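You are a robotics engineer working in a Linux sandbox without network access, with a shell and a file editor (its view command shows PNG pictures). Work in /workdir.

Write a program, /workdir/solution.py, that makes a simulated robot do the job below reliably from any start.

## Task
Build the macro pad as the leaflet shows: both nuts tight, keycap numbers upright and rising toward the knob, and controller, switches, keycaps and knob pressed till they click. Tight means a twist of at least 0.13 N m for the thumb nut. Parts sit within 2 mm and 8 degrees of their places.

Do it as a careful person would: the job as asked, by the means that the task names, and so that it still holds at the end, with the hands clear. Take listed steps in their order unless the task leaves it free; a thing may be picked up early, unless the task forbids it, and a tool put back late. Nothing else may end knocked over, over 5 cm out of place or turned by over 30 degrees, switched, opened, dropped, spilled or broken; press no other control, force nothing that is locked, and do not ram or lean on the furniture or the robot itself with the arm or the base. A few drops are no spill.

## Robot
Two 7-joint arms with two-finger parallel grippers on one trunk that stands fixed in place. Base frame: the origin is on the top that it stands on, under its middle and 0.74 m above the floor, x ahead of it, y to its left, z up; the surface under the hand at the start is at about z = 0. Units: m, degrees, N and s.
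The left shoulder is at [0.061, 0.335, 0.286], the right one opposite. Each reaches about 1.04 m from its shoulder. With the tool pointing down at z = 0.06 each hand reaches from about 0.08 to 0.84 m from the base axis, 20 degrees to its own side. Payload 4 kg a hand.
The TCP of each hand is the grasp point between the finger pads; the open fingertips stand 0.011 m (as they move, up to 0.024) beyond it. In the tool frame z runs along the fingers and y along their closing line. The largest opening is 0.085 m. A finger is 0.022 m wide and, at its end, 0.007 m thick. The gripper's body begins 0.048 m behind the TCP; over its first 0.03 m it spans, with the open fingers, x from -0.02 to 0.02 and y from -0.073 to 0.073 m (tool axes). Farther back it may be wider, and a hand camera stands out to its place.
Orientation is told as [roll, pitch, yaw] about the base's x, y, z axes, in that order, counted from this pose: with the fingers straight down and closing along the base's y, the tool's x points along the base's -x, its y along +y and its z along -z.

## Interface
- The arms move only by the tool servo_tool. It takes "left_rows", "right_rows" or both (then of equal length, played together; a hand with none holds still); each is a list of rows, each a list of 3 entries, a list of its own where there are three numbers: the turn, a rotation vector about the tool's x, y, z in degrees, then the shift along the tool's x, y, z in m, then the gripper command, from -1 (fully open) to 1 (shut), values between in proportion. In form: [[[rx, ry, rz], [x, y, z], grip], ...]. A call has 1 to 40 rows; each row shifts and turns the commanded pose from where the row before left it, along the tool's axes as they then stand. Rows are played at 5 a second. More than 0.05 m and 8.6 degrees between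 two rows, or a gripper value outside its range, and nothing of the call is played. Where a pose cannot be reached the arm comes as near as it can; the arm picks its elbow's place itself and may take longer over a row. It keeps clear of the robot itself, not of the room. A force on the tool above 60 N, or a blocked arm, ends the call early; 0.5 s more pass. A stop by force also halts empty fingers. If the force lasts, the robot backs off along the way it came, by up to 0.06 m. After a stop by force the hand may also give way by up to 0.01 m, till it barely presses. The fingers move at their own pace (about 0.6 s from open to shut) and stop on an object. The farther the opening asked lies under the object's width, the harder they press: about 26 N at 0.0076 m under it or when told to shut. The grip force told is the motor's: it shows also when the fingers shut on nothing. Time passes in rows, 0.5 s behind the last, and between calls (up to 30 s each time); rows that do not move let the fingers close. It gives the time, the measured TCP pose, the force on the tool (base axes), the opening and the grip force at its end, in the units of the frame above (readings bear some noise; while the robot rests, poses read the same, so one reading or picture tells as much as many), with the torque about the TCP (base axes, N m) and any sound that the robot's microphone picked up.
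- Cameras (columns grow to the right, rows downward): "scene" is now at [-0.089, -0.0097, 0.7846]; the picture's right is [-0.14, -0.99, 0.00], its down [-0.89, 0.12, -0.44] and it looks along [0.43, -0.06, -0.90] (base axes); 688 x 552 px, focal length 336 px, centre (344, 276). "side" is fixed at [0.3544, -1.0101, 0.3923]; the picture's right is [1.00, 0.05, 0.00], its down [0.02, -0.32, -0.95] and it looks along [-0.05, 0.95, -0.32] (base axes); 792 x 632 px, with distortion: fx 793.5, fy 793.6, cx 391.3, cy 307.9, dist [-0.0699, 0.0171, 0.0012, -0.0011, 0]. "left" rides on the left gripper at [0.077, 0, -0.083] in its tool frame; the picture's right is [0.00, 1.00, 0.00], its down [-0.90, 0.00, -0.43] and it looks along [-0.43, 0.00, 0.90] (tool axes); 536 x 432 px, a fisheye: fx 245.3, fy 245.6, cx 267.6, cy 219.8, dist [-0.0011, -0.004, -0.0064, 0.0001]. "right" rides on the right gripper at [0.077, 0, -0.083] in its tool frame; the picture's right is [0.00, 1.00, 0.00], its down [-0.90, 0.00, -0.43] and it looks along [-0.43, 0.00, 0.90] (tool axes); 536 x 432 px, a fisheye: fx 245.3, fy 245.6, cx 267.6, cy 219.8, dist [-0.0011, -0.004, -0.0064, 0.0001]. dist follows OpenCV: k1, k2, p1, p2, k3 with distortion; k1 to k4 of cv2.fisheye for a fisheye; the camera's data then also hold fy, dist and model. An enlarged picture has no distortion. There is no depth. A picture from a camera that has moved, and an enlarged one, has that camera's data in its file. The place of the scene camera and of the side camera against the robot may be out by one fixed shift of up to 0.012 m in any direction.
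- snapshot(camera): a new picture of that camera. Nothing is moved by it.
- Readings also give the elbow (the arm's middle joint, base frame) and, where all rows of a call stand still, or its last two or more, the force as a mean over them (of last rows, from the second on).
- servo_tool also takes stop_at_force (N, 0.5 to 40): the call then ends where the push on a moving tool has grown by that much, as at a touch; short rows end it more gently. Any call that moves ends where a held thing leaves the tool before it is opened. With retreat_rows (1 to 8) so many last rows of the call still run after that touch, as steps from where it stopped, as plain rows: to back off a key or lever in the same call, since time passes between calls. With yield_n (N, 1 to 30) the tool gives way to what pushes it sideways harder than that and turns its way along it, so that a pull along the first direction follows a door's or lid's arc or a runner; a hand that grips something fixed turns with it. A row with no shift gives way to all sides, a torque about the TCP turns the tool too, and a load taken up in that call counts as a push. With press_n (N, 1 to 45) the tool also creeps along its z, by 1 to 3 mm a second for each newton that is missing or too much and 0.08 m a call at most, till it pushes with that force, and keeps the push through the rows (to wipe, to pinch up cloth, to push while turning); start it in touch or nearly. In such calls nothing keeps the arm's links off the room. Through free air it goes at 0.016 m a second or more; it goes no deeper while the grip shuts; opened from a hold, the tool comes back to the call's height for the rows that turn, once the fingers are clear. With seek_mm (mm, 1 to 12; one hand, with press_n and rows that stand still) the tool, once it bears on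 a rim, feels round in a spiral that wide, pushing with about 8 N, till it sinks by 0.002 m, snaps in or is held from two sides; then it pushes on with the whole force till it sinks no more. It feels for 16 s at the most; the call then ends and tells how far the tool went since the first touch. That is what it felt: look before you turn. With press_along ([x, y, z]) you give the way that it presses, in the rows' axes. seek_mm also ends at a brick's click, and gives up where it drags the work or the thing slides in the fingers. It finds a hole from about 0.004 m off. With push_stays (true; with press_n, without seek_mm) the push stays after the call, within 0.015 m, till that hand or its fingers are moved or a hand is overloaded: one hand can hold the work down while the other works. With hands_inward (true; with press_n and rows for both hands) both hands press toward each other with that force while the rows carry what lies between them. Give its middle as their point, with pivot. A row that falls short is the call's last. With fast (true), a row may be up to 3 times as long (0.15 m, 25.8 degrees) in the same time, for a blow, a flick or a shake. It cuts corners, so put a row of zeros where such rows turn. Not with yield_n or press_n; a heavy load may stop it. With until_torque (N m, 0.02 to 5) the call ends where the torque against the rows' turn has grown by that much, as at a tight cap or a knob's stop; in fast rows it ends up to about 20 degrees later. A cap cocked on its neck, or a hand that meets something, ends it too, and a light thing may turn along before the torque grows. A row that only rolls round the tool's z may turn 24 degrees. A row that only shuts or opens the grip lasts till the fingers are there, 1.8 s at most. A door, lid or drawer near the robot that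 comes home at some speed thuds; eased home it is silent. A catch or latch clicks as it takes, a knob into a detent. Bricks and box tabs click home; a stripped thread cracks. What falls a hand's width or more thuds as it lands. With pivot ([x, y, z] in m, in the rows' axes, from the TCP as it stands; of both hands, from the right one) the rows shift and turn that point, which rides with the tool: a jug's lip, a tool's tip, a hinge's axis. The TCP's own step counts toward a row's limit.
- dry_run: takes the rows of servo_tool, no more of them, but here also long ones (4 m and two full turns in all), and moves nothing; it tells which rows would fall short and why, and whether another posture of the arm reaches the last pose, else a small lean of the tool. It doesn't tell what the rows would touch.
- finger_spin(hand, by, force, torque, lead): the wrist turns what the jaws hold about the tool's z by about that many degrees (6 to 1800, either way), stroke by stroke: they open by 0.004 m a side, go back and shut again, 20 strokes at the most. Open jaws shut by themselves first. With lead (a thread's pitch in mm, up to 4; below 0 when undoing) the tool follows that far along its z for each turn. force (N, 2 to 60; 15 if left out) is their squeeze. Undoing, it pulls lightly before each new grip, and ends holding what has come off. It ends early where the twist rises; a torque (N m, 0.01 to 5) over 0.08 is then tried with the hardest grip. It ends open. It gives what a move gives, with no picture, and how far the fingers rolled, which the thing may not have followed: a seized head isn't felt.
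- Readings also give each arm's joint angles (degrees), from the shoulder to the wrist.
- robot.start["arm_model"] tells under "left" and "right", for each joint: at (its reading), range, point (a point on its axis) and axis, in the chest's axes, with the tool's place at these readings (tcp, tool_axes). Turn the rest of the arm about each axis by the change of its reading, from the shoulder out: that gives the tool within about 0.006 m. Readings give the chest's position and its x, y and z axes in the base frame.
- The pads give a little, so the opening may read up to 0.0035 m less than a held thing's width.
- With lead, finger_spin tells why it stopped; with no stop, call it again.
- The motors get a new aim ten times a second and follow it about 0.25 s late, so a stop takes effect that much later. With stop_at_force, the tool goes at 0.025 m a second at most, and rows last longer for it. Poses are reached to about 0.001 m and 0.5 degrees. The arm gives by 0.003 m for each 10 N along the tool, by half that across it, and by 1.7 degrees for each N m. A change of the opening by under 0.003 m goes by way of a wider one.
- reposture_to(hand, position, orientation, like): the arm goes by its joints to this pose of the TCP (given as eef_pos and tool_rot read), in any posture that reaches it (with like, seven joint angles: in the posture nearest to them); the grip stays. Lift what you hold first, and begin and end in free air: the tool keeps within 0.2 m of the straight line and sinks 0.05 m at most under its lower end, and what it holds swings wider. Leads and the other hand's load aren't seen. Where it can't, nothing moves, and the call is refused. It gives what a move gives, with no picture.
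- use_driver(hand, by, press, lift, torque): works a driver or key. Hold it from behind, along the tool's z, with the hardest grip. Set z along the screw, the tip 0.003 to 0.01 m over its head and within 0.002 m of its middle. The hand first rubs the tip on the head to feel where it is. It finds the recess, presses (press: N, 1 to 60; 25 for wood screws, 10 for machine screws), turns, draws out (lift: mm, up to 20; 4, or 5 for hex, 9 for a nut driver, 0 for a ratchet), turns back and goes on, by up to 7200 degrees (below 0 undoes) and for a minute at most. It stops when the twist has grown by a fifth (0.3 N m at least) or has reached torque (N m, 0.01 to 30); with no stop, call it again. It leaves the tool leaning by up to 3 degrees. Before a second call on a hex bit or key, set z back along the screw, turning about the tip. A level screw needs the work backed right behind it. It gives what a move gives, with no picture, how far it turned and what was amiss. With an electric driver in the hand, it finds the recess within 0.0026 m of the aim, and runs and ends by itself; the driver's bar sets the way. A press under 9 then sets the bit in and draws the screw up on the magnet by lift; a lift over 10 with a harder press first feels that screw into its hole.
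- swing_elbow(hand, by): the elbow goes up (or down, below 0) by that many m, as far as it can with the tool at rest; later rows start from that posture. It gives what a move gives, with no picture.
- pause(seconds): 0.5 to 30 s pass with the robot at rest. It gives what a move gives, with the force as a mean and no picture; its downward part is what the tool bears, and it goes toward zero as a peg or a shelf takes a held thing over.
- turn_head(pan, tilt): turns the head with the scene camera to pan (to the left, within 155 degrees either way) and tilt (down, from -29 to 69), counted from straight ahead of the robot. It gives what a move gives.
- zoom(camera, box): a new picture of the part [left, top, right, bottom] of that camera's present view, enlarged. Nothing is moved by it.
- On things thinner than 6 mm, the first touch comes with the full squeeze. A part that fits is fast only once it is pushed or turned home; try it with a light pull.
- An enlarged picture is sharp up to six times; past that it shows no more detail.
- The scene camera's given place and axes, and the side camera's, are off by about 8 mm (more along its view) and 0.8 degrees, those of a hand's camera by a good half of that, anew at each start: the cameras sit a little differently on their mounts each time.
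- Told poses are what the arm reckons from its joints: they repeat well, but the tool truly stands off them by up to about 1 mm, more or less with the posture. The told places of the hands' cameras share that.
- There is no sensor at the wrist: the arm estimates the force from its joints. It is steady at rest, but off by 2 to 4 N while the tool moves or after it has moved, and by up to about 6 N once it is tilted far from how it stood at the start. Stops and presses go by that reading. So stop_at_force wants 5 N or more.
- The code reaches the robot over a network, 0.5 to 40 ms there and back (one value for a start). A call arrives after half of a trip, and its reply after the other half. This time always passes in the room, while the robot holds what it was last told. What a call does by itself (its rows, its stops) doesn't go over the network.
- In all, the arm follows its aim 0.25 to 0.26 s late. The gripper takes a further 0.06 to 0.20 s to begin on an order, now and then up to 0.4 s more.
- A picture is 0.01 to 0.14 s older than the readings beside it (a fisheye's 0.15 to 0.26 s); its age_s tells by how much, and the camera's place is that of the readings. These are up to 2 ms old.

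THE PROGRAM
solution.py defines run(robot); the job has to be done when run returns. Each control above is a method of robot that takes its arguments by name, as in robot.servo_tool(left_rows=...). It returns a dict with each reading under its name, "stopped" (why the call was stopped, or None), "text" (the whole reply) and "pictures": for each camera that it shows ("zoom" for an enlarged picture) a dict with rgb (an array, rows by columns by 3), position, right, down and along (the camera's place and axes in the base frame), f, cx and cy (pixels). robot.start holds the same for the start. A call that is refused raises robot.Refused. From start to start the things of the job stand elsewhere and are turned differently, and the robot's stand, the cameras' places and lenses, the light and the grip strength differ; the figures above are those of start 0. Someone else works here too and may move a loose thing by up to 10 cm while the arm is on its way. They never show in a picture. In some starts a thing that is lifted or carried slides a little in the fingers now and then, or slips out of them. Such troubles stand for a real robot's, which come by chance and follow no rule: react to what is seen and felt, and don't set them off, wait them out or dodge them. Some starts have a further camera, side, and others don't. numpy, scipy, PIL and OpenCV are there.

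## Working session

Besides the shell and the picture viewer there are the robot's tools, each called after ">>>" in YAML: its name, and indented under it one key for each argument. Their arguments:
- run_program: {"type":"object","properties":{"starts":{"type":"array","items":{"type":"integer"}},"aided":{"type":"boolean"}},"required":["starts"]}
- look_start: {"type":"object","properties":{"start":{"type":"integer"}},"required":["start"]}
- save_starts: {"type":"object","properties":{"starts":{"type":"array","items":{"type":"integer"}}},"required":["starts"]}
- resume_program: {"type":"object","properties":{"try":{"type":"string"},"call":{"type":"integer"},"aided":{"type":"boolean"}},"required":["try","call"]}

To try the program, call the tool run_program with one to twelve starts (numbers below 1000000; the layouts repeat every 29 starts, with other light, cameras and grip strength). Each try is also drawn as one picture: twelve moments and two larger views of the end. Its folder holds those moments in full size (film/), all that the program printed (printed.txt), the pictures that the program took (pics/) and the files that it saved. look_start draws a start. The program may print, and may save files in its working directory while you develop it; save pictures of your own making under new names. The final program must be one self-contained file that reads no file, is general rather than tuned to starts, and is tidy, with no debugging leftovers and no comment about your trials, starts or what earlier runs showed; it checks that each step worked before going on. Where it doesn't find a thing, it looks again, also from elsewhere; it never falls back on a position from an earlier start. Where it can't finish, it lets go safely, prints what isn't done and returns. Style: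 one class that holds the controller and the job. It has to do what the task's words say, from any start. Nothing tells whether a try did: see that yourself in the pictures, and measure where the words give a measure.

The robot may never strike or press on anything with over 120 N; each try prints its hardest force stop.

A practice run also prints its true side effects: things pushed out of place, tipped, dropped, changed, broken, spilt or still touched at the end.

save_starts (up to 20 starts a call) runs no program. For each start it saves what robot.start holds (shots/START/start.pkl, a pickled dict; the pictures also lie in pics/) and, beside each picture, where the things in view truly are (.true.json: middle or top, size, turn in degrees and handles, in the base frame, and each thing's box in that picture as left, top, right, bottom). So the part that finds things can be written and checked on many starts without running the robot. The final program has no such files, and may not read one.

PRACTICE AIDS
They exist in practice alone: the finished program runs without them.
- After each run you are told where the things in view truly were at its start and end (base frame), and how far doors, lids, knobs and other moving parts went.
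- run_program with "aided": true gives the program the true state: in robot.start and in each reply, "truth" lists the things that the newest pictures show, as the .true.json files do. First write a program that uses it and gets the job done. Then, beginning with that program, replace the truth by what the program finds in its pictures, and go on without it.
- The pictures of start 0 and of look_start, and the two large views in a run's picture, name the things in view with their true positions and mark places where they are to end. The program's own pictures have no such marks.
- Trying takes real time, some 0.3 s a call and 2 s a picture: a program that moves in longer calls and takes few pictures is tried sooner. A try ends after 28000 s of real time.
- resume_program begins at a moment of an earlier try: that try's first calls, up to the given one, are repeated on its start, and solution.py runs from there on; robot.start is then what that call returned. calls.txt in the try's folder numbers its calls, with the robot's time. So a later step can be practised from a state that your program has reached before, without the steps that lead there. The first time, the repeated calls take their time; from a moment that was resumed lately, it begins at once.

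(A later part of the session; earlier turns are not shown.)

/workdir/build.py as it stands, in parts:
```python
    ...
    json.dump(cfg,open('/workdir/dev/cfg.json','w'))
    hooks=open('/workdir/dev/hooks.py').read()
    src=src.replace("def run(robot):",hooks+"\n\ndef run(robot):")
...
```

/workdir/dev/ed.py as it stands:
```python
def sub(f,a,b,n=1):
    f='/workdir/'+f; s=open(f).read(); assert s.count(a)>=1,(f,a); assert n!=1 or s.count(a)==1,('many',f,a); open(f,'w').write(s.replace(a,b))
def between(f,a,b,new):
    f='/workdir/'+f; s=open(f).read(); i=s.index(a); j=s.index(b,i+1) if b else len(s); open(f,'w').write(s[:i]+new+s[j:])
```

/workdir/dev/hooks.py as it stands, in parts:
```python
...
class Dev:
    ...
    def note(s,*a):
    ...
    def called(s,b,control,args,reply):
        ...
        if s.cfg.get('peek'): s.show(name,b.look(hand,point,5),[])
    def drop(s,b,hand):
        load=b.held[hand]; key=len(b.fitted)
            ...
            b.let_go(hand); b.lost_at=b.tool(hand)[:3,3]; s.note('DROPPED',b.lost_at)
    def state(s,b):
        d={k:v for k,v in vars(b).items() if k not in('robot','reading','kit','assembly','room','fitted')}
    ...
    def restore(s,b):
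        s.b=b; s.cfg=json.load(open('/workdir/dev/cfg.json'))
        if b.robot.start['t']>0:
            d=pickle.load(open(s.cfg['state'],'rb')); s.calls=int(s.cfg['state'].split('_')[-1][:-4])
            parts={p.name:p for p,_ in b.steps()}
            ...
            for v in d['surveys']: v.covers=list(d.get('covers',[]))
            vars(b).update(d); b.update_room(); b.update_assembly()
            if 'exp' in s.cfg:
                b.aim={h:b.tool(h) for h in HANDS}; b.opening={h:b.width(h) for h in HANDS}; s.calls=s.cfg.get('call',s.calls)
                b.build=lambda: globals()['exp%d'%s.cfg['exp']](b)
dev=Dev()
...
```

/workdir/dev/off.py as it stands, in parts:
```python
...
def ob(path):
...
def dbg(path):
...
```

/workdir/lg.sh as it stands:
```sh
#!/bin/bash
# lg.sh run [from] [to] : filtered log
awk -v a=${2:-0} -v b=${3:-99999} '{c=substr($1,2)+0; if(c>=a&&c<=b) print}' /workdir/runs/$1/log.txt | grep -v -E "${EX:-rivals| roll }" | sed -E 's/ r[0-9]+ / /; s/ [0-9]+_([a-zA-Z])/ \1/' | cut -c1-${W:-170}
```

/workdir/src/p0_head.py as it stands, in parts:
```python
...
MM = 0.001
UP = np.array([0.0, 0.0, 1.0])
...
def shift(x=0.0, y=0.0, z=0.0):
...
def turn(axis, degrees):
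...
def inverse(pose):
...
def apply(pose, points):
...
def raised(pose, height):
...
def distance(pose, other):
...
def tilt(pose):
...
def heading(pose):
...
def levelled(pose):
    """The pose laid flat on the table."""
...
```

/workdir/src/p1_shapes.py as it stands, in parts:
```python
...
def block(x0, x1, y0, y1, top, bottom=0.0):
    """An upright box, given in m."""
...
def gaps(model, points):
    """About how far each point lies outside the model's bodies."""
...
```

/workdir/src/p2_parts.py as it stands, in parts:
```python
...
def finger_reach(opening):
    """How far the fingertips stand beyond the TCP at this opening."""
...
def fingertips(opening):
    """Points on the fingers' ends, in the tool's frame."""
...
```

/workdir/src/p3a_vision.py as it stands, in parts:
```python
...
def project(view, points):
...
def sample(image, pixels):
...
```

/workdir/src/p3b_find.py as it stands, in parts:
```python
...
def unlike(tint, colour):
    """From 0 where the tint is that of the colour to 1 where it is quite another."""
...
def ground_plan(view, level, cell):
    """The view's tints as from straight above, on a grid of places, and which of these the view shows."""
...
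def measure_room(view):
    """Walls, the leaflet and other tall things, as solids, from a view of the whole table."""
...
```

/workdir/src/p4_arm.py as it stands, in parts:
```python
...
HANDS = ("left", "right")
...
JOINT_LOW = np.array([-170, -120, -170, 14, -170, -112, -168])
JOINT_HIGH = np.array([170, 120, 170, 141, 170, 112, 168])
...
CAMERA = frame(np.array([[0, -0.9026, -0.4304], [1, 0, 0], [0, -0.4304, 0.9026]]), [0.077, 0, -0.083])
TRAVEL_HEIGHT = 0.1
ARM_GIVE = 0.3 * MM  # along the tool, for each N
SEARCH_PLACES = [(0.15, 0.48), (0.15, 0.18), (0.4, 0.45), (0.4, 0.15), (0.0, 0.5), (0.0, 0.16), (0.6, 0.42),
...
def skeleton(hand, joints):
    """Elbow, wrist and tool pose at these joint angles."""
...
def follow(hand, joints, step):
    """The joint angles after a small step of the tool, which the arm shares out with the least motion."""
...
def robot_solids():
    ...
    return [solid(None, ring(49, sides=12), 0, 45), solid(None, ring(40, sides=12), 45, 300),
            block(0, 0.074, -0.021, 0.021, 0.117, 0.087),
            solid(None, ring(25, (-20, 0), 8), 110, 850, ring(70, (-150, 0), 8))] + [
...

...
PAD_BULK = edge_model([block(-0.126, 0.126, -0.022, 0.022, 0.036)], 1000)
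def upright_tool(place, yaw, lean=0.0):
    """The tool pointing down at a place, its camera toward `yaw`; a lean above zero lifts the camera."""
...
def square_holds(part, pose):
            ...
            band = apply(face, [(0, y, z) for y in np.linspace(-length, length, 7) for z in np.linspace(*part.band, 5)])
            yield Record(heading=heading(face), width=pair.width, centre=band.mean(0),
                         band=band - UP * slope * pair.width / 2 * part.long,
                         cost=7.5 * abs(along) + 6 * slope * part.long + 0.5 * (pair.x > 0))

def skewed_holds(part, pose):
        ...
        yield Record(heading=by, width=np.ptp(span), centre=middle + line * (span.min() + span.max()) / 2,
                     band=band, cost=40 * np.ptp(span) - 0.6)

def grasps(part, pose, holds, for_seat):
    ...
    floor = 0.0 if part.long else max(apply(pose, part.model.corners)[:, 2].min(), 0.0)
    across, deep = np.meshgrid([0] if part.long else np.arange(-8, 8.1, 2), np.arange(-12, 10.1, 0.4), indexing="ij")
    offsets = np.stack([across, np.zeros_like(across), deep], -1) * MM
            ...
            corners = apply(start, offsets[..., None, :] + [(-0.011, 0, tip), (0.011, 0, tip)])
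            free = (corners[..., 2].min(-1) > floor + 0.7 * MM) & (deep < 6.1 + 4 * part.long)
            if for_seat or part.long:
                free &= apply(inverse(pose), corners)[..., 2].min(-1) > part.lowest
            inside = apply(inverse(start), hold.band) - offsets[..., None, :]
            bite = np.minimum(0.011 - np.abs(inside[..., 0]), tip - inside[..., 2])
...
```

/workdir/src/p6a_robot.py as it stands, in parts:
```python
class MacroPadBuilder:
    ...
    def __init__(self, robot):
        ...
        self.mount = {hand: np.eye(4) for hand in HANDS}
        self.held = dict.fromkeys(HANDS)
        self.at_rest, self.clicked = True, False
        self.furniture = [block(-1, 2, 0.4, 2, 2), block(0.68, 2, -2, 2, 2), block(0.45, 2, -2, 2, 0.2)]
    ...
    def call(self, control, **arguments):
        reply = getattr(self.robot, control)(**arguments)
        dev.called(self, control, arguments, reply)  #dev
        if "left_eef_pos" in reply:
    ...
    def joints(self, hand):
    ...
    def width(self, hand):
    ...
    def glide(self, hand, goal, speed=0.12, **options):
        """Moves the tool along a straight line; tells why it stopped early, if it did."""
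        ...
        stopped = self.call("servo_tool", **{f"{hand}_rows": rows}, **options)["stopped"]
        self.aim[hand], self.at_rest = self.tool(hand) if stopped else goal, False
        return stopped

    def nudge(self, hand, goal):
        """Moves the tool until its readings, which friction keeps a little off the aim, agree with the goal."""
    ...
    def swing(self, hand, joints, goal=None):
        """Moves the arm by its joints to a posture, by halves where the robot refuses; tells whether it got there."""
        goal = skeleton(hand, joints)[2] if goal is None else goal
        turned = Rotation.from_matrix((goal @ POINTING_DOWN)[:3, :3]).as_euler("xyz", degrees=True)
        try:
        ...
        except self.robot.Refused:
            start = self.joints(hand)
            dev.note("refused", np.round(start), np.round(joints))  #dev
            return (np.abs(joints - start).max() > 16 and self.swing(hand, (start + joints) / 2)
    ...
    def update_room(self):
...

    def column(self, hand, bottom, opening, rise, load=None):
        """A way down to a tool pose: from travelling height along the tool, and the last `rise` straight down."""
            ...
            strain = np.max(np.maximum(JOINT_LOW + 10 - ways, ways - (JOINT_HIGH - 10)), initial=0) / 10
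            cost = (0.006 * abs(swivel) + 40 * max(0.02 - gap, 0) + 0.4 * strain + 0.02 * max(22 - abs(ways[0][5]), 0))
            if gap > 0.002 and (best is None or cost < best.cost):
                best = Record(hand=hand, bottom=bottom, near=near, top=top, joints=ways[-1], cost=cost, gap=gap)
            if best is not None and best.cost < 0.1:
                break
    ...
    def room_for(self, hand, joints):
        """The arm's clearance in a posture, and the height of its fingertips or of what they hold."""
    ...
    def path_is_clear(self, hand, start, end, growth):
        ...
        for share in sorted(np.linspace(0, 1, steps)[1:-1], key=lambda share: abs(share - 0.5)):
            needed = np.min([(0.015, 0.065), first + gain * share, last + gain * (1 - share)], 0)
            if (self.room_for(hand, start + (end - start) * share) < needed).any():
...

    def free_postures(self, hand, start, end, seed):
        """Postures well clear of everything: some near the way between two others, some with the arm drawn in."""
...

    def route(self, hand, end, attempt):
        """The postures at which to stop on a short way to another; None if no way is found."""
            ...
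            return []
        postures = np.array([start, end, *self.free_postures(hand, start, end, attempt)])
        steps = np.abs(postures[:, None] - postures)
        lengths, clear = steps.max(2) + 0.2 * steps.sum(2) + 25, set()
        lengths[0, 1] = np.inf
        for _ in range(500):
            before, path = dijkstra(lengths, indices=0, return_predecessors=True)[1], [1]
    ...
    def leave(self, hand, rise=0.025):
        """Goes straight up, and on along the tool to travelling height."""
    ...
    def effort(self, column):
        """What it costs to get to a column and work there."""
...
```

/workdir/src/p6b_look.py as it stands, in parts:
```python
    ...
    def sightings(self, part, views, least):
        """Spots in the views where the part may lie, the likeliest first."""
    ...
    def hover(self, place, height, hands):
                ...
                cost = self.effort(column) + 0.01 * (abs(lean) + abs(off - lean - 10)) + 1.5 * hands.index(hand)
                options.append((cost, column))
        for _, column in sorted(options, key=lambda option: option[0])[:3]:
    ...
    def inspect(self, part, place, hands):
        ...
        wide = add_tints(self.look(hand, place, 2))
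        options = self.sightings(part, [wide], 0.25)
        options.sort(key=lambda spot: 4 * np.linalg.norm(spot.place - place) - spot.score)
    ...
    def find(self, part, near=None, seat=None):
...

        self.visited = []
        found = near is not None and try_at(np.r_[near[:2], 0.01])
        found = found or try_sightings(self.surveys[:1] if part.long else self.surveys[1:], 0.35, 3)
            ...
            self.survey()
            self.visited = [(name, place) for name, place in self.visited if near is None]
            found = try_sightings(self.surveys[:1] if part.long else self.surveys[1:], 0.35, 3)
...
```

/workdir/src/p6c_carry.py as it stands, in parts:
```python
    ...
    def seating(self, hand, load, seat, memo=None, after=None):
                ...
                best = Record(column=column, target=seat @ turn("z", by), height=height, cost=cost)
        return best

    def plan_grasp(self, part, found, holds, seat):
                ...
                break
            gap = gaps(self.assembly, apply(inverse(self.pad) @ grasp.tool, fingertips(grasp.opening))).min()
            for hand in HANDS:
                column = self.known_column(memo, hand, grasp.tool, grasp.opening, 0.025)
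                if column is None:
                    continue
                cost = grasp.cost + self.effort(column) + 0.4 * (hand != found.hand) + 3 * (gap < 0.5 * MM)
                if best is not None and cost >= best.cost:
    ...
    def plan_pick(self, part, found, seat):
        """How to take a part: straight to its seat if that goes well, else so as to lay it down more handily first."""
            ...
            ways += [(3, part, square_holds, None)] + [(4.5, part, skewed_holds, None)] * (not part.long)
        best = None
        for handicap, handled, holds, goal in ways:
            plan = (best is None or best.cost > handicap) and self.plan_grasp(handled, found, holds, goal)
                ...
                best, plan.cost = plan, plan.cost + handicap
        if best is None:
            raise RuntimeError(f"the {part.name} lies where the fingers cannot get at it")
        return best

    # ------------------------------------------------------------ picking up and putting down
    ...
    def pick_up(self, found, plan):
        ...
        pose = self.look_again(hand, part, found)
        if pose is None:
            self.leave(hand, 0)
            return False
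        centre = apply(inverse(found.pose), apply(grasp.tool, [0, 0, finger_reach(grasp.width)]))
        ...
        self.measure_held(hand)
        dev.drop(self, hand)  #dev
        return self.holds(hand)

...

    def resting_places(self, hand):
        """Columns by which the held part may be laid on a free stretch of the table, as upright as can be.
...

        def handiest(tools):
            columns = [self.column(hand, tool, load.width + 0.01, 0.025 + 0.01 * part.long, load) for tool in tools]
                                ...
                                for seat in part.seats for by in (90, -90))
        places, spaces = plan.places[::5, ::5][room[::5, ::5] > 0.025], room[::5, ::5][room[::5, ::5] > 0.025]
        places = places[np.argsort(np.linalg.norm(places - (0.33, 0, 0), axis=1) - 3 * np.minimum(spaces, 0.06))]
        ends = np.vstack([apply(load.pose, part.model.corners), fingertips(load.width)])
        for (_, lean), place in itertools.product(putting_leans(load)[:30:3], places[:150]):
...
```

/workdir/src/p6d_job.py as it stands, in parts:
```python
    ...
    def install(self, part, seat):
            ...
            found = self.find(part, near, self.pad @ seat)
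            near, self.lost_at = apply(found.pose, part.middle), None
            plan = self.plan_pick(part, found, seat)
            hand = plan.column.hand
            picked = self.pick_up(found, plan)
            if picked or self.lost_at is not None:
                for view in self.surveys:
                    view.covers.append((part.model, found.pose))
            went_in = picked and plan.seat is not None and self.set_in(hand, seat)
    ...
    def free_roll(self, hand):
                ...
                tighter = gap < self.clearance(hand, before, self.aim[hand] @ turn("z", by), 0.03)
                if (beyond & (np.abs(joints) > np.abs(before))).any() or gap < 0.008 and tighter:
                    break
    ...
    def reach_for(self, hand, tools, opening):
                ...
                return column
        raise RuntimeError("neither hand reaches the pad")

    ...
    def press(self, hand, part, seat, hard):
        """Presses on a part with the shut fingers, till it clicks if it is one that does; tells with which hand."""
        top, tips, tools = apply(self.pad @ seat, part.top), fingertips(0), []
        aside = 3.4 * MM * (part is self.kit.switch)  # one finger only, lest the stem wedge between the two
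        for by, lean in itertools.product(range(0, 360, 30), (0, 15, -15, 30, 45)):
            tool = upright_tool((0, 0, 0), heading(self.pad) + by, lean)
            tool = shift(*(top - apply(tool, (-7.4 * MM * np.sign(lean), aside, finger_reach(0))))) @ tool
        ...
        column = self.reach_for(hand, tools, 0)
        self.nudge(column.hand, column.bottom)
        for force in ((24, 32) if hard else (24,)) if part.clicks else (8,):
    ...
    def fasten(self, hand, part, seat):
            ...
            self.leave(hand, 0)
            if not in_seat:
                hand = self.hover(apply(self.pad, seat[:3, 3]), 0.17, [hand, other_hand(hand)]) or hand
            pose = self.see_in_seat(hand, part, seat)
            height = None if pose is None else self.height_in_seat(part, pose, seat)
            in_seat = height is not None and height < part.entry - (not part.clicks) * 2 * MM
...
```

```bash
cd /workdir && cat > /tmp/e.py <<'E'
exec(open('dev/ed.py').read())
A='src/p4_arm.py'; R='src/p6a_robot.py'; L='src/p6b_look.py'; C='src/p6c_carry.py'; J='src/p6d_job.py'
# low carry, trail
sub(A,"TRAVEL_HEIGHT = 0.1\n","TRAVEL_HEIGHT = 0.09\n")
sub(A,"block(0, 0.074, -0.021, 0.021, 0.117, 0.087)","block(0, 0.067, -0.015, 0.015, 0.115, 0.089)")
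sub(R,"needed = np.min([(0.015, 0.065),","needed = np.min([(0.015, 0.053),")
between(R,"    def free_postures(","    def route(",'''    def free_postures(self, hand, start, end, attempt):
        """Postures well clear of everything: some near the way between two others, some with the arm drawn in.

        What the hand holds is carried low, unless no way was found like that.
        """
        chance = np.random.default_rng(attempt)
        for i in range(120):
            via = start + (end - start) * np.clip(chance.uniform(-0.2, 1.2), 0, 1)
            via += chance.normal(0, [15, 12, 6, 15, 8, 12, 30]) * (0.3 + i / 100) + [0, -8, 0, 0, 0, 4, 0]
            if i % 2:
                via[1:5] = chance.uniform(-10, 45), via[2] * chance.uniform(), chance.uniform(55, 125), via[4] / 2
                via[5] = chance.normal(175, 12) - via[1] - via[3]
            for _ in range(3 if self.holds(hand) and not attempt else 0):
                drop = np.clip(self.room_for(hand, via)[1] - 0.066, -0.06, 0.06)
                via = follow(hand, via, np.r_[-drop * UP, 0, 0, 0])
            via = np.clip(via, JOINT_LOW, JOINT_HIGH)
            if (self.room_for(hand, via) > (0.022, 0.06)).all():
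                yield via

''')
sub(R,"postures = np.array([start, end, *self.free_postures(hand, start, end, attempt)])",
      "postures = np.array([start, end, *self.free_postures(hand, start, end, attempt), *self.trail[hand][-12:]])")
sub(R,"        lengths[0, 1] = np.inf\n","        lengths += 1500 * self.holds(hand) * np.array([max(skeleton(hand, via)[2][2, 3] - 0.11, 0) for via in postures])\n        lengths[0, 1] = np.inf\n")
sub(R,"        self.held = dict.fromkeys(HANDS)\n","        self.held, self.trail = dict.fromkeys(HANDS), {hand: [] for hand in HANDS}\n")
sub(R,"        goal = skeleton(hand, joints)[2] if goal is None else goal\n","        goal, start = skeleton(hand, joints)[2] if goal is None else goal, self.joints(hand)\n")
sub(R,"            start = self.joints(hand)\n            dev.note(\"refused\"","            dev.note(\"refused\"")
sub(R,"        self.aim[hand], self.at_rest = self.tool(hand) if stopped else goal, False\n        return not stopped","        self.aim[hand], self.at_rest = self.tool(hand) if stopped else goal, False\n        self.trail[hand].append(start)\n        return not stopped")
# line of sight
sub(R,"    def column(self, hand,",'''    def unseen(self, tool, point):
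        """Whether the robot's body or the room stands between the hand's camera and a point."""
        return gaps(self.room, np.linspace(apply(tool, CAMERA[:3, 3]), point, 12)[:9]).min() < 0.014

    def column(self, hand,''')
sub(R,"        best = None\n        for swivel in","        best, blind = None, 2.0 * (rise > 0 and self.unseen(near, apply(bottom, (0, 0, 0.02))))\n        for swivel in")
sub(R,"            cost = (0.006 * abs(swivel) + 40 * max(0.02 - gap, 0) + 0.4 * strain + 0.02 * max(22 - abs(ways[0][5]), 0))\n",
      "            strain = 0.4 * strain + 0.02 * max(22 - abs(ways[0][5]), 0)\n            cost = blind + strain + 0.006 * abs(swivel) + 40 * max(0.02 - gap, 0)\n")
sub(R,"best.cost < 0.1:","best.cost < blind + 0.1:")
sub(L,"                options.append((cost, column))","                options.append((cost + 3 * self.unseen(tool, place), column))")
sub(L,"options = self.sightings(part, [wide], 0.25)","options = self.sightings(part, [wide], 0.29)")
sub(L,"        self.visited = []\n        found = near","        outdated = len(self.visited)\n        found = near")
sub(L,"self.visited = [(name, place) for name, place in self.visited if near is None]","self.visited = self.visited[outdated:] if near is None else []")
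sub(C,"        if pose is None:\n            self.leave(hand, 0)","        if pose is None:\n            self.failed_grasps.append(grasp.tool)\n            self.leave(hand, 0)")
sub(J,"or gap < 0.008 and tighter","or gap < 0.003 and tighter")
# sloping long parts
sub(A,'''            yield Record(heading=heading(face), width=pair.width, centre=band.mean(0),
                         band=band - UP * slope * pair.width / 2 * part.long,
''','''            sink = slope * pair.width / 2 * part.long
            yield Record(heading=heading(face), width=pair.width, centre=band.mean(0), band=band - UP * sink, sink=sink,
''')
sub(A,"band=band, cost=40 *","band=band, sink=0, cost=40 *")
sub(A,"[..., 2].min(-1) > part.lowest\n","[..., 2].min(-1) > part.lowest - hold.sink * part.edgewise\n")
sub(A,"(deep < 6.1 + 4 * part.long)","(deep < 6.1 + 4 * part.long + hold.sink / MM)")
sub(A,"np.arange(-12, 10.1, 0.4)","np.arange(-12, 16.1, 0.4)")
sub(A," * part.edgewise","")
sub(C,"+ 3 * (gap < 0.5 * MM)","+ np.interp(gap / MM, (-3, 0, 0.5), (8, 3, 0))")
sub(C,"                cost = grasp.cost + self.effort(column) + 0.4 * (hand != found.hand) + np.interp(gap / MM, (-3, 0, 0.5), (8, 3, 0))","                cost = grasp.cost + blocked + self.effort(column) + 0.4 * (hand != found.hand)")
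sub(C,"fingertips(grasp.opening))).min()\n","fingertips(grasp.opening))).min()\n            blocked = np.interp(gap / MM, (-3, 0, 0.5), (8, 3, 0))\n")
sub(C,'''        if best is None:
            raise RuntimeError(f"the {part.name} lies where the fingers cannot get at it")
        return best
''','''        return best
''')
between(C,"    def resting_places(","        def handiest(",'''    def free_room(self):
        """A function that tells how far places on the table are from anything there; below zero where they are in it."""
        plan = ground_plan(self.surveys[0], 0, 4 * MM)
        smooth = sample(self.surveys[0].sharpness, project(self.surveys[0], plan.places)) < 0.08
        bare = np.uint8((unlike(plan.tint, "wood") < 0.5) & smooth & plan.shown)
        bare[gaps(PAD_BULK, apply(inverse(self.pad), plan.places.reshape(-1, 3))).reshape(bare.shape) < 0.01] = 0
        room = (cv2.distanceTransform(bare, cv2.DIST_L2, 3) - cv2.distanceTransform(1 - bare, cv2.DIST_L2, 3)) * 4 * MM
        return lambda places: sample(room, (places - plan.places[0, 0])[None, :, 1::-1] / (4 * MM))[0]

    def resting_places(self, hand):
        """Columns by which the held part may be laid on a free stretch of the table, as upright as can be.

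        The board, when held by an end, is rather laid across the base, where its edges can be gripped.
        """
        load, room = self.held[hand], self.free_room()
        part = load.part

        def room_under(tool):
            return room(apply(tool @ load.pose, part.model.points[::7]))

''')
sub(C,'''        places, spaces = plan.places[::5, ::5][room[::5, ::5] > 0.025], room[::5, ::5][room[::5, ::5] > 0.025]
        places = places[np.argsort(np.linalg.norm(places - (0.33, 0, 0), axis=1) - 3 * np.minimum(spaces, 0.06))]
''','''        places = np.array(list(itertools.product(np.arange(0.1, 0.65, 0.02), np.arange(-0.6, 0.6, 0.02), [0])))
        places = places[room(places) > 0.025]
        places = places[np.argsort(np.linalg.norm(places - (0.33, 0, 0), axis=1) - 3 * np.minimum(room(places), 0.06))]
''')
open(C,'a').write('''
    def touching(self, point, rise, aside=0.0):
        """Tool poses with the tips of the shut fingers that far above a point, each with a cost."""
        tools = []
        for by, lean in itertools.product(range(0, 360, 30), (0, 15, -15, 30, 45)):
            tool = upright_tool((0, 0, 0), heading(self.pad) + by, lean)
            tool = shift(*(point - apply(tool, (-7.4 * MM * np.sign(lean), aside, finger_reach(0))))) @ tool
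            gap = gaps(self.assembly, apply(inverse(self.pad) @ tool, fingertips(0))).min()
            tools.append((raised(tool, rise), 0.02 * abs(lean) + 0.3 * max(2 - gap / MM, 0)))
        return tools

    def drag(self, part, found):
        """Draws a part that is hard to grip toward free table, with the fingertips on it; tells where it then is."""
        room, points = self.free_room(), apply(found.pose, part.model.points[::3])
        step = max((0.04 * turn("z", by)[:3, 0] for by in range(0, 360, 15)),
                   key=lambda step: sum(np.minimum(room(points + share * step), 0.025).mean() for share in (0.4, 1)))
        top = apply(found.pose, part.top if part.long else part.middle)
        top[2] = top[2] if part.long else points[:, 2].max()
        column = self.reach_for(found.hand, self.touching(top, 0.008), 0)
        hand = column.hand
        self.glide(hand, raised(column.bottom, -0.014), 0.012, stop_at_force=6)
        dev.note("drag", step, self.tool(hand)[2, 3] - column.bottom[2, 3], self.reading[f"{hand}_wrist_force"])  #dev
        self.glide(hand, shift(*step) @ self.aim[hand], 0.025, press_n=7, press_along=(-self.aim[hand][2, :3]).tolist())
        dev.note("dragged", self.tool(hand)[:3, 3] - column.bottom[:3, 3], self.reading[f"{hand}_wrist_force"])  #dev
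        self.aim[hand], self.failed_grasps = self.tool(hand), []
        self.leave(hand)
        return top + step
''')
between(J,"        top, tips, tools = apply(self.pad @ seat, part.top)","        self.nudge(column.hand, column.bottom)",'''        aside = 3.4 * MM * (part is self.kit.switch)  # one finger only, lest the stem wedge between the two
        column = self.reach_for(hand, self.touching(apply(self.pad @ seat, part.top), part.slack[1] + 2 * MM, aside), 0)
''')
sub(J,'''            plan = self.plan_pick(part, found, seat)
            hand = plan.column.hand
''','''            plan = self.plan_pick(part, found, seat)
            if plan is None or plan.cost > 8:
                near = self.drag(part, found)
                continue
            hand = plan.column.hand
''')
sub(J,'''            if not in_seat:
                break
        return False
''','''            if not in_seat:
                return False
        raise RuntimeError(f"the {part.name} is in its place but does not go home")
''')
sub(J,'''            near, self.lost_at = apply(found.pose, part.middle), None
''','''            near, self.lost_at = apply(found.pose, part.middle), None
            on_seat = distance(levelled(found.pose), levelled(self.pad @ seat)) < 4 * MM and tilt(found.pose) < 8
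            if on_seat and self.fasten(found.hand, part, seat):
                return
''')
sub(J,'raise RuntimeError("neither hand reaches the pad")','raise RuntimeError("neither hand reaches the place")')
H='dev/hooks.py'
between(H,"    def drop(s,b,hand):","    def state(",'''    def drop(s,b,control,args,reply):
        key=len(b.fitted); hand=next((h for h in HANDS if b.held[h]),None); D=s.__dict__.setdefault('drops',{})
        if not hand or key not in s.cfg.get('drop',[]) or control not in('servo_tool','reposture_to') or reply['stopped']: return reply
        if key not in D:
            s.rng=np.random.default_rng(key+int(1e4*abs(b.pad[0,3]))+s.cfg.get('seed',0)); D[key]=int(s.rng.integers(*s.cfg.get('when',[1,7])))
        D[key]-=1
        if D[key]: return reply
        b.reading=reply; T=b.tool(hand); high=T[2,3]>0.085
        a=s.rng.uniform(0,6.3); d=(T[:3,:3].T@np.array([np.cos(a),np.sin(a),0])*0.018*high); g=1-2*min(b.width(hand)+0.008,0.085)/0.085
        rows=[[[0,0,0],(k*d).tolist(),x] for k,x in((1,g),(1,g),(0,g),(-1,g),(-1,g),(0,1),(0,1),(0,1))]
        reply=b.robot.servo_tool(**{f'{hand}_rows':rows}); reply['stopped']='DROP the held thing left the tool'
        return reply
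''')
sub(H,"vars(b).update(d); b.update_room()","d.setdefault('trail',{h:[] for h in HANDS}); vars(b).update(d); b.update_room()")
sub(C,"        dev.drop(self, hand)  #dev\n","")
sub(R,"        dev.called(self","        reply = dev.drop(self, control, arguments, reply)  #dev\n        dev.called(self")
sub('dev/off.py',"vars(b).update(d)","d.setdefault('trail',{h:[] for h in HANDS}); vars(b).update(d)")
E
python3 /tmp/e.py && python3 build.py && cat > /tmp/t.py <<'E'
exec(open('/workdir/dev/off.py').read())
for run,st,pic in (('029_start11',68,72),('029_start4',60,96),('029_start13',60,81)):
    b=ob(f'runs/{run}/state_{st}.pkl'); v=dbg(f'runs/{run}/dbg/{pic:03d}_plate.pkl')
    if st==68: b.furniture=measure_room(b.surveys[0]); b.scene_error=np.eye(4); b.update_room()
    found=Record(pose=v.poses[0],edges=0.95,view=v,hand='right',read=False)
    part=b.kit.plate; t=time.time()
    p=b.plan_pick(part,found,part.seats[0])
    print(run,time.time()-t,p and (p.cost,p.seat is not None,p.grasp.kind,p.grasp.cover,p.grasp.cost,p.grasp.tool[:3,3],p.column.gap))
    room=b.free_room(); points = apply(found.pose, part.model.points[::3])
    print([round(1000*float(sum(np.minimum(room(points + share * 0.04 * turn("z", by)[:3, 0]), 0.025).mean() for share in (0.4, 1)))) for by in range(0,360,30)])
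# low routes
import re
Z=[];T=[]
for s in (10,12,14,15):
    f=f'runs/029_start{s}/log.txt'; b=ob(sorted(glob.glob(f'runs/029_start{s}/state_*'))[-1]); L=open(f).read().splitlines(); q0=None
    for i,l in enumerate(L):
        if ' grasp ' in l: hand=l.split()[4]; q0=np.array(l.split('[')[-1][:-1].split(),float)
        if ' seating ' in l and q0 is not None and ' via ' in L[i+1]:
            q1=np.array(l.split('[')[-1].split(']')[0].split(),float)
            b.reading[f'{hand}_joint angles']=q0; b.held={h:None for h in HANDS}; b.held[hand]=Record(part=b.kit.switch,pose=shift(z=0.021)@turn('y',180))
            t=time.time(); r=b.route(hand,q1,0); T.append(time.time()-t)
            Z.append(None if r is None else [round(float(skeleton(hand,v)[2][2,3]),2) for v in r]); q0=None
print(Z,np.round(T,1))
E
python3 /tmp/t.py
```

```text
1924 lines
029_start11 0.02482748031616211 (np.float64(0.7807804786716973), True, (89, 0), np.float64(0.3365211875568661), np.float64(0.5842107902001339), array([ 0.423, -0.163,  0.036]), np.float64(0.028787126950011517))
[-27, -29, -37, -44, -37, -24, -19, -23, -34, -40, -33, -27]
029_start4 0.31932902336120605 (np.float64(12.011007856381474), True, (95, 0), np.float64(0.37725368131943576), np.float64(3.7424787262278296), array([0.257, 0.08 , 0.023]), np.float64(0.01889312485380425))
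[-34, -31, -15, 8, 26, 32, 33, 31, 27, 18, -4, -26]
029_start13 0.050542354583740234 (np.float64(2.3040553589939576), True, (134, -1), np.float64(0.4046834187467174), np.float64(1.7276853815626734), array([0.339, 0.022, 0.027]), np.float64(0.02194730572663402))
[-8, -8, -7, -3, 0, 0, -2, -1, 1, 2, -3, -7]
[[0.09], [0.09], [], [], [0.09], [], [], [], [0.09], [], [0.09], [], [0.09], [], [], [], [], [], [], [], [], [], [], []] [0.5 0.5 0.  0.  0.5 0.  0.  0.  0.5 0.  0.4 0.  0.4 0.  0.  0.  0.  0.  0.  0.  0.  0.  0.  0. ]
```

```bash
cd /workdir && cat > /tmp/e.py <<'E'
exec(open('dev/ed.py').read())
sub('dev/hooks.py',"            if 'exp' in s.cfg:\n","            if 'call' in s.cfg:\n")
sub('dev/hooks.py',"                b.build=lambda","            if 'exp' in s.cfg: b.build=lambda")
E
python3 /tmp/e.py; python3 build.py call=93 state=/workdir/runs/029_start4/state_60.pkl until=2
```

```text
1924 lines
```

>>> resume_program:
  try: "029_start4"
  call: 93

```text
start 4: the program ran to its end; ended at 176 s after 65 calls; force stops 0; side effects: none; picture: runs/031_start4/film.png
truly, at the start (base frame, m): macro pad base middle [0.311, 0.078, 0.017], turned -84.0 degrees; circuit board middle [0.423, 0.23, 0.023], turned -95.0 degrees; switch plate middle [0.403, -0.015, 0.014], turned -90.0 degrees; thumb nut middle [0.431, -0.327, 0.006], turned -47.0 degrees; thumb nut middle [0.357, -0.214, 0.006], turned -105.0 degrees; blue controller middle [0.13, 0.469, 0.006], turned -57.0 degrees; key switch middle [0.293, 0.514, 0.008], turned 117.0 degrees; key switch middle [0.325, 0.476, 0.008], turned 28.0 degrees; key switch middle [0.325, 0.246, 0.008], turned 78.0 degrees; key switch middle [0.182, 0.062, 0.008], turned -13.0 degrees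; key switch middle [0.157, 0.235, 0.008], turned -52.0 degrees; key switch middle [0.223, 0.35, 0.008], turned -40.0 degrees; red keycap middle [0.196, -0.064, 0.006], turned -104.0 degrees; orange keycap middle [0.411, -0.168, 0.006], turned 138.0 degrees; yellow keycap middle [0.222, -0.156, 0.006], turned -68.0 degrees; green keycap middle [0.24, 0.191, 0.006], turned -109.0 degrees
truly, at the end (base frame, m): macro pad base middle [0.311, 0.078, 0.017], turned -84.0 degrees; circuit board middle [0.311, 0.078, 0.029], turned -84.0 degrees; switch plate middle [0.311, 0.078, 0.022], turned -84.0 degrees; thumb nut middle [0.431, -0.327, 0.006], turned -47.0 degrees; thumb nut middle [0.357, -0.214, 0.006], turned -105.0 degrees; blue controller middle [0.13, 0.469, 0.006], turned -57.0 degrees; key switch middle [0.293, 0.514, 0.008], turned 117.0 degrees; key switch middle [0.325, 0.476, 0.008], turned 28.0 degrees; key switch middle [0.325, 0.246, 0.008], turned 78.0 degrees; key switch middle [0.182, 0.062, 0.008], turned -13.0 degrees; key switch middle [0.157, 0.235, 0.008], turned -52.0 degrees; key switch middle [0.223, 0.35, 0.008], turned -40.0 degrees; red keycap middle [0.196, -0.064, 0.006], turned -104.0 degrees; orange keycap middle [0.411, -0.168, 0.006], turned 138.0 degrees; yellow keycap middle [0.222, -0.156, 0.006], turned -68.0 degrees; green keycap middle [0.24, 0.191, 0.006], turned -109.0 degrees
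Cannot go on: until.
Not fitted: nut, nut, controller, switch, switch, switch, switch, switch, switch, keycap F1, keycap F2, keycap F3, keycap F4, keycap F5, keycap F6, knob.
```

```bash
cd /workdir && ./lg.sh 031_start4 | cut -c1-160
```

```text
c93 t0 ===== 1 plate
c99 t105 plate 0.915 0.625 0.707 [259.5 64.6 5.6] yaw -84.9 tilt 14.5
c102 t115 drag [-0.04 0.01 0] -0.007 (1.200 0.400 1.100)
c103 t117 dragged [-0.04 0.01 -0.01] (4.000 0.000 3.300)
c107 t121 plate 0.967 0.537 0.572 [239.2 71.3 0.2] yaw -81.6 tilt 0.4
c107 t121 grasp left seat (-82 0) 0 0.352 1.076 1.315 0.019 [58 25 0 124 -0 32 24]
c111 t129 close 0.936 [238.8 72.1 -1.4] yaw -81.5 tilt 0.1
c113 t132 down stopped in row 5 (left [0.13 -0.23 2.68] (-0.600 0.100 1.900)
c117 t136 plate 0.967 0.554 0.598 [238.9 71.1 0.1] yaw -81.6 tilt 0.1
c117 t136 grasp left seat (-82 0) 0 0.368 0.921 1.381 0.019 [81 25 35 131 -28 32 57]
c121 t144 close 0.972 [238.7 71.7 -1.3] yaw -81.5 tilt 0.2
c123 t146 down None [0.68 -0.12 -0.27] (1.700 0.100 -0.400)
c124 t148 shut 0.044 36.100 (1.200 0.400 0.400)
c129 t151 held 0.862 [0.16 -0.48 0.11] [0.25 -0.07 -0.35] 0.044
c129 t151 seating 0.071 0.000 0.038 [44 25 0 123 -0 32 41] 179.820
c133 t154 held 0.895 [0.06 0.28 -0.22] [-0.02 0.06 0.01] 0.044
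c138 t157 held 0.891 [-0.02 -0.20 0.09] [0.09 -0.01 -0.02] 0.044
c138 t157 pad 0.833 [0.38 0.04 0.17] [310.4 78.4 -1.1] yaw -84.1 tilt 0.1
c143 t160 held 0.948 [-0.28 0.15 -0.19] [-0.04 0.02 0.01] 0.044
c145 t164 set in None [-0.04 -0.53 -0.12] (0.000 0.800 2.500)
c148 t165 held 0.948 [-0.02 -0.23 0.24] [-0.11 -0.10 -0.00] 0.044
c148 t165 off [-0.06 -0.32 -0.36] 0.074 0.107
c154 t169 pad 0.826 [-0.24 -0.46 -0.06] [310.2 77.9 -1.2] yaw -84.1 tilt 0.1
c154 t169 seated 0.921 [-0.4 -0.3 -0.2] yaw 0.0 tilt 0.1
c154 t169 off [-0.37 -0.28 -0.17] 0.120 0.037
c154 t169 ===== 2 nut
```

```bash
cd /workdir && cat > /tmp/e.py <<'E'
exec(open('dev/ed.py').read())
sub('dev/hooks.py',"        if b.robot.start['t']>0:\n            d=","""        if s.cfg.get('skip'):
            inner=b.install
            def install(part,seat):
                try: inner(part,seat)
                except RuntimeError as e:
                    s.note('FAILED',part.name,str(e)); print('FAILED',part.name,e)
                    if part.long: raise
                    b.withdraw(); b.note_fitted(part,seat)
            b.install=install
        if b.robot.start['t']>0:
            d=""")
E
python3 /tmp/e.py; python3 build.py skip=true 'drop=[0,1,2,4,6,12,15,17]'
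```

```text
1933 lines
```

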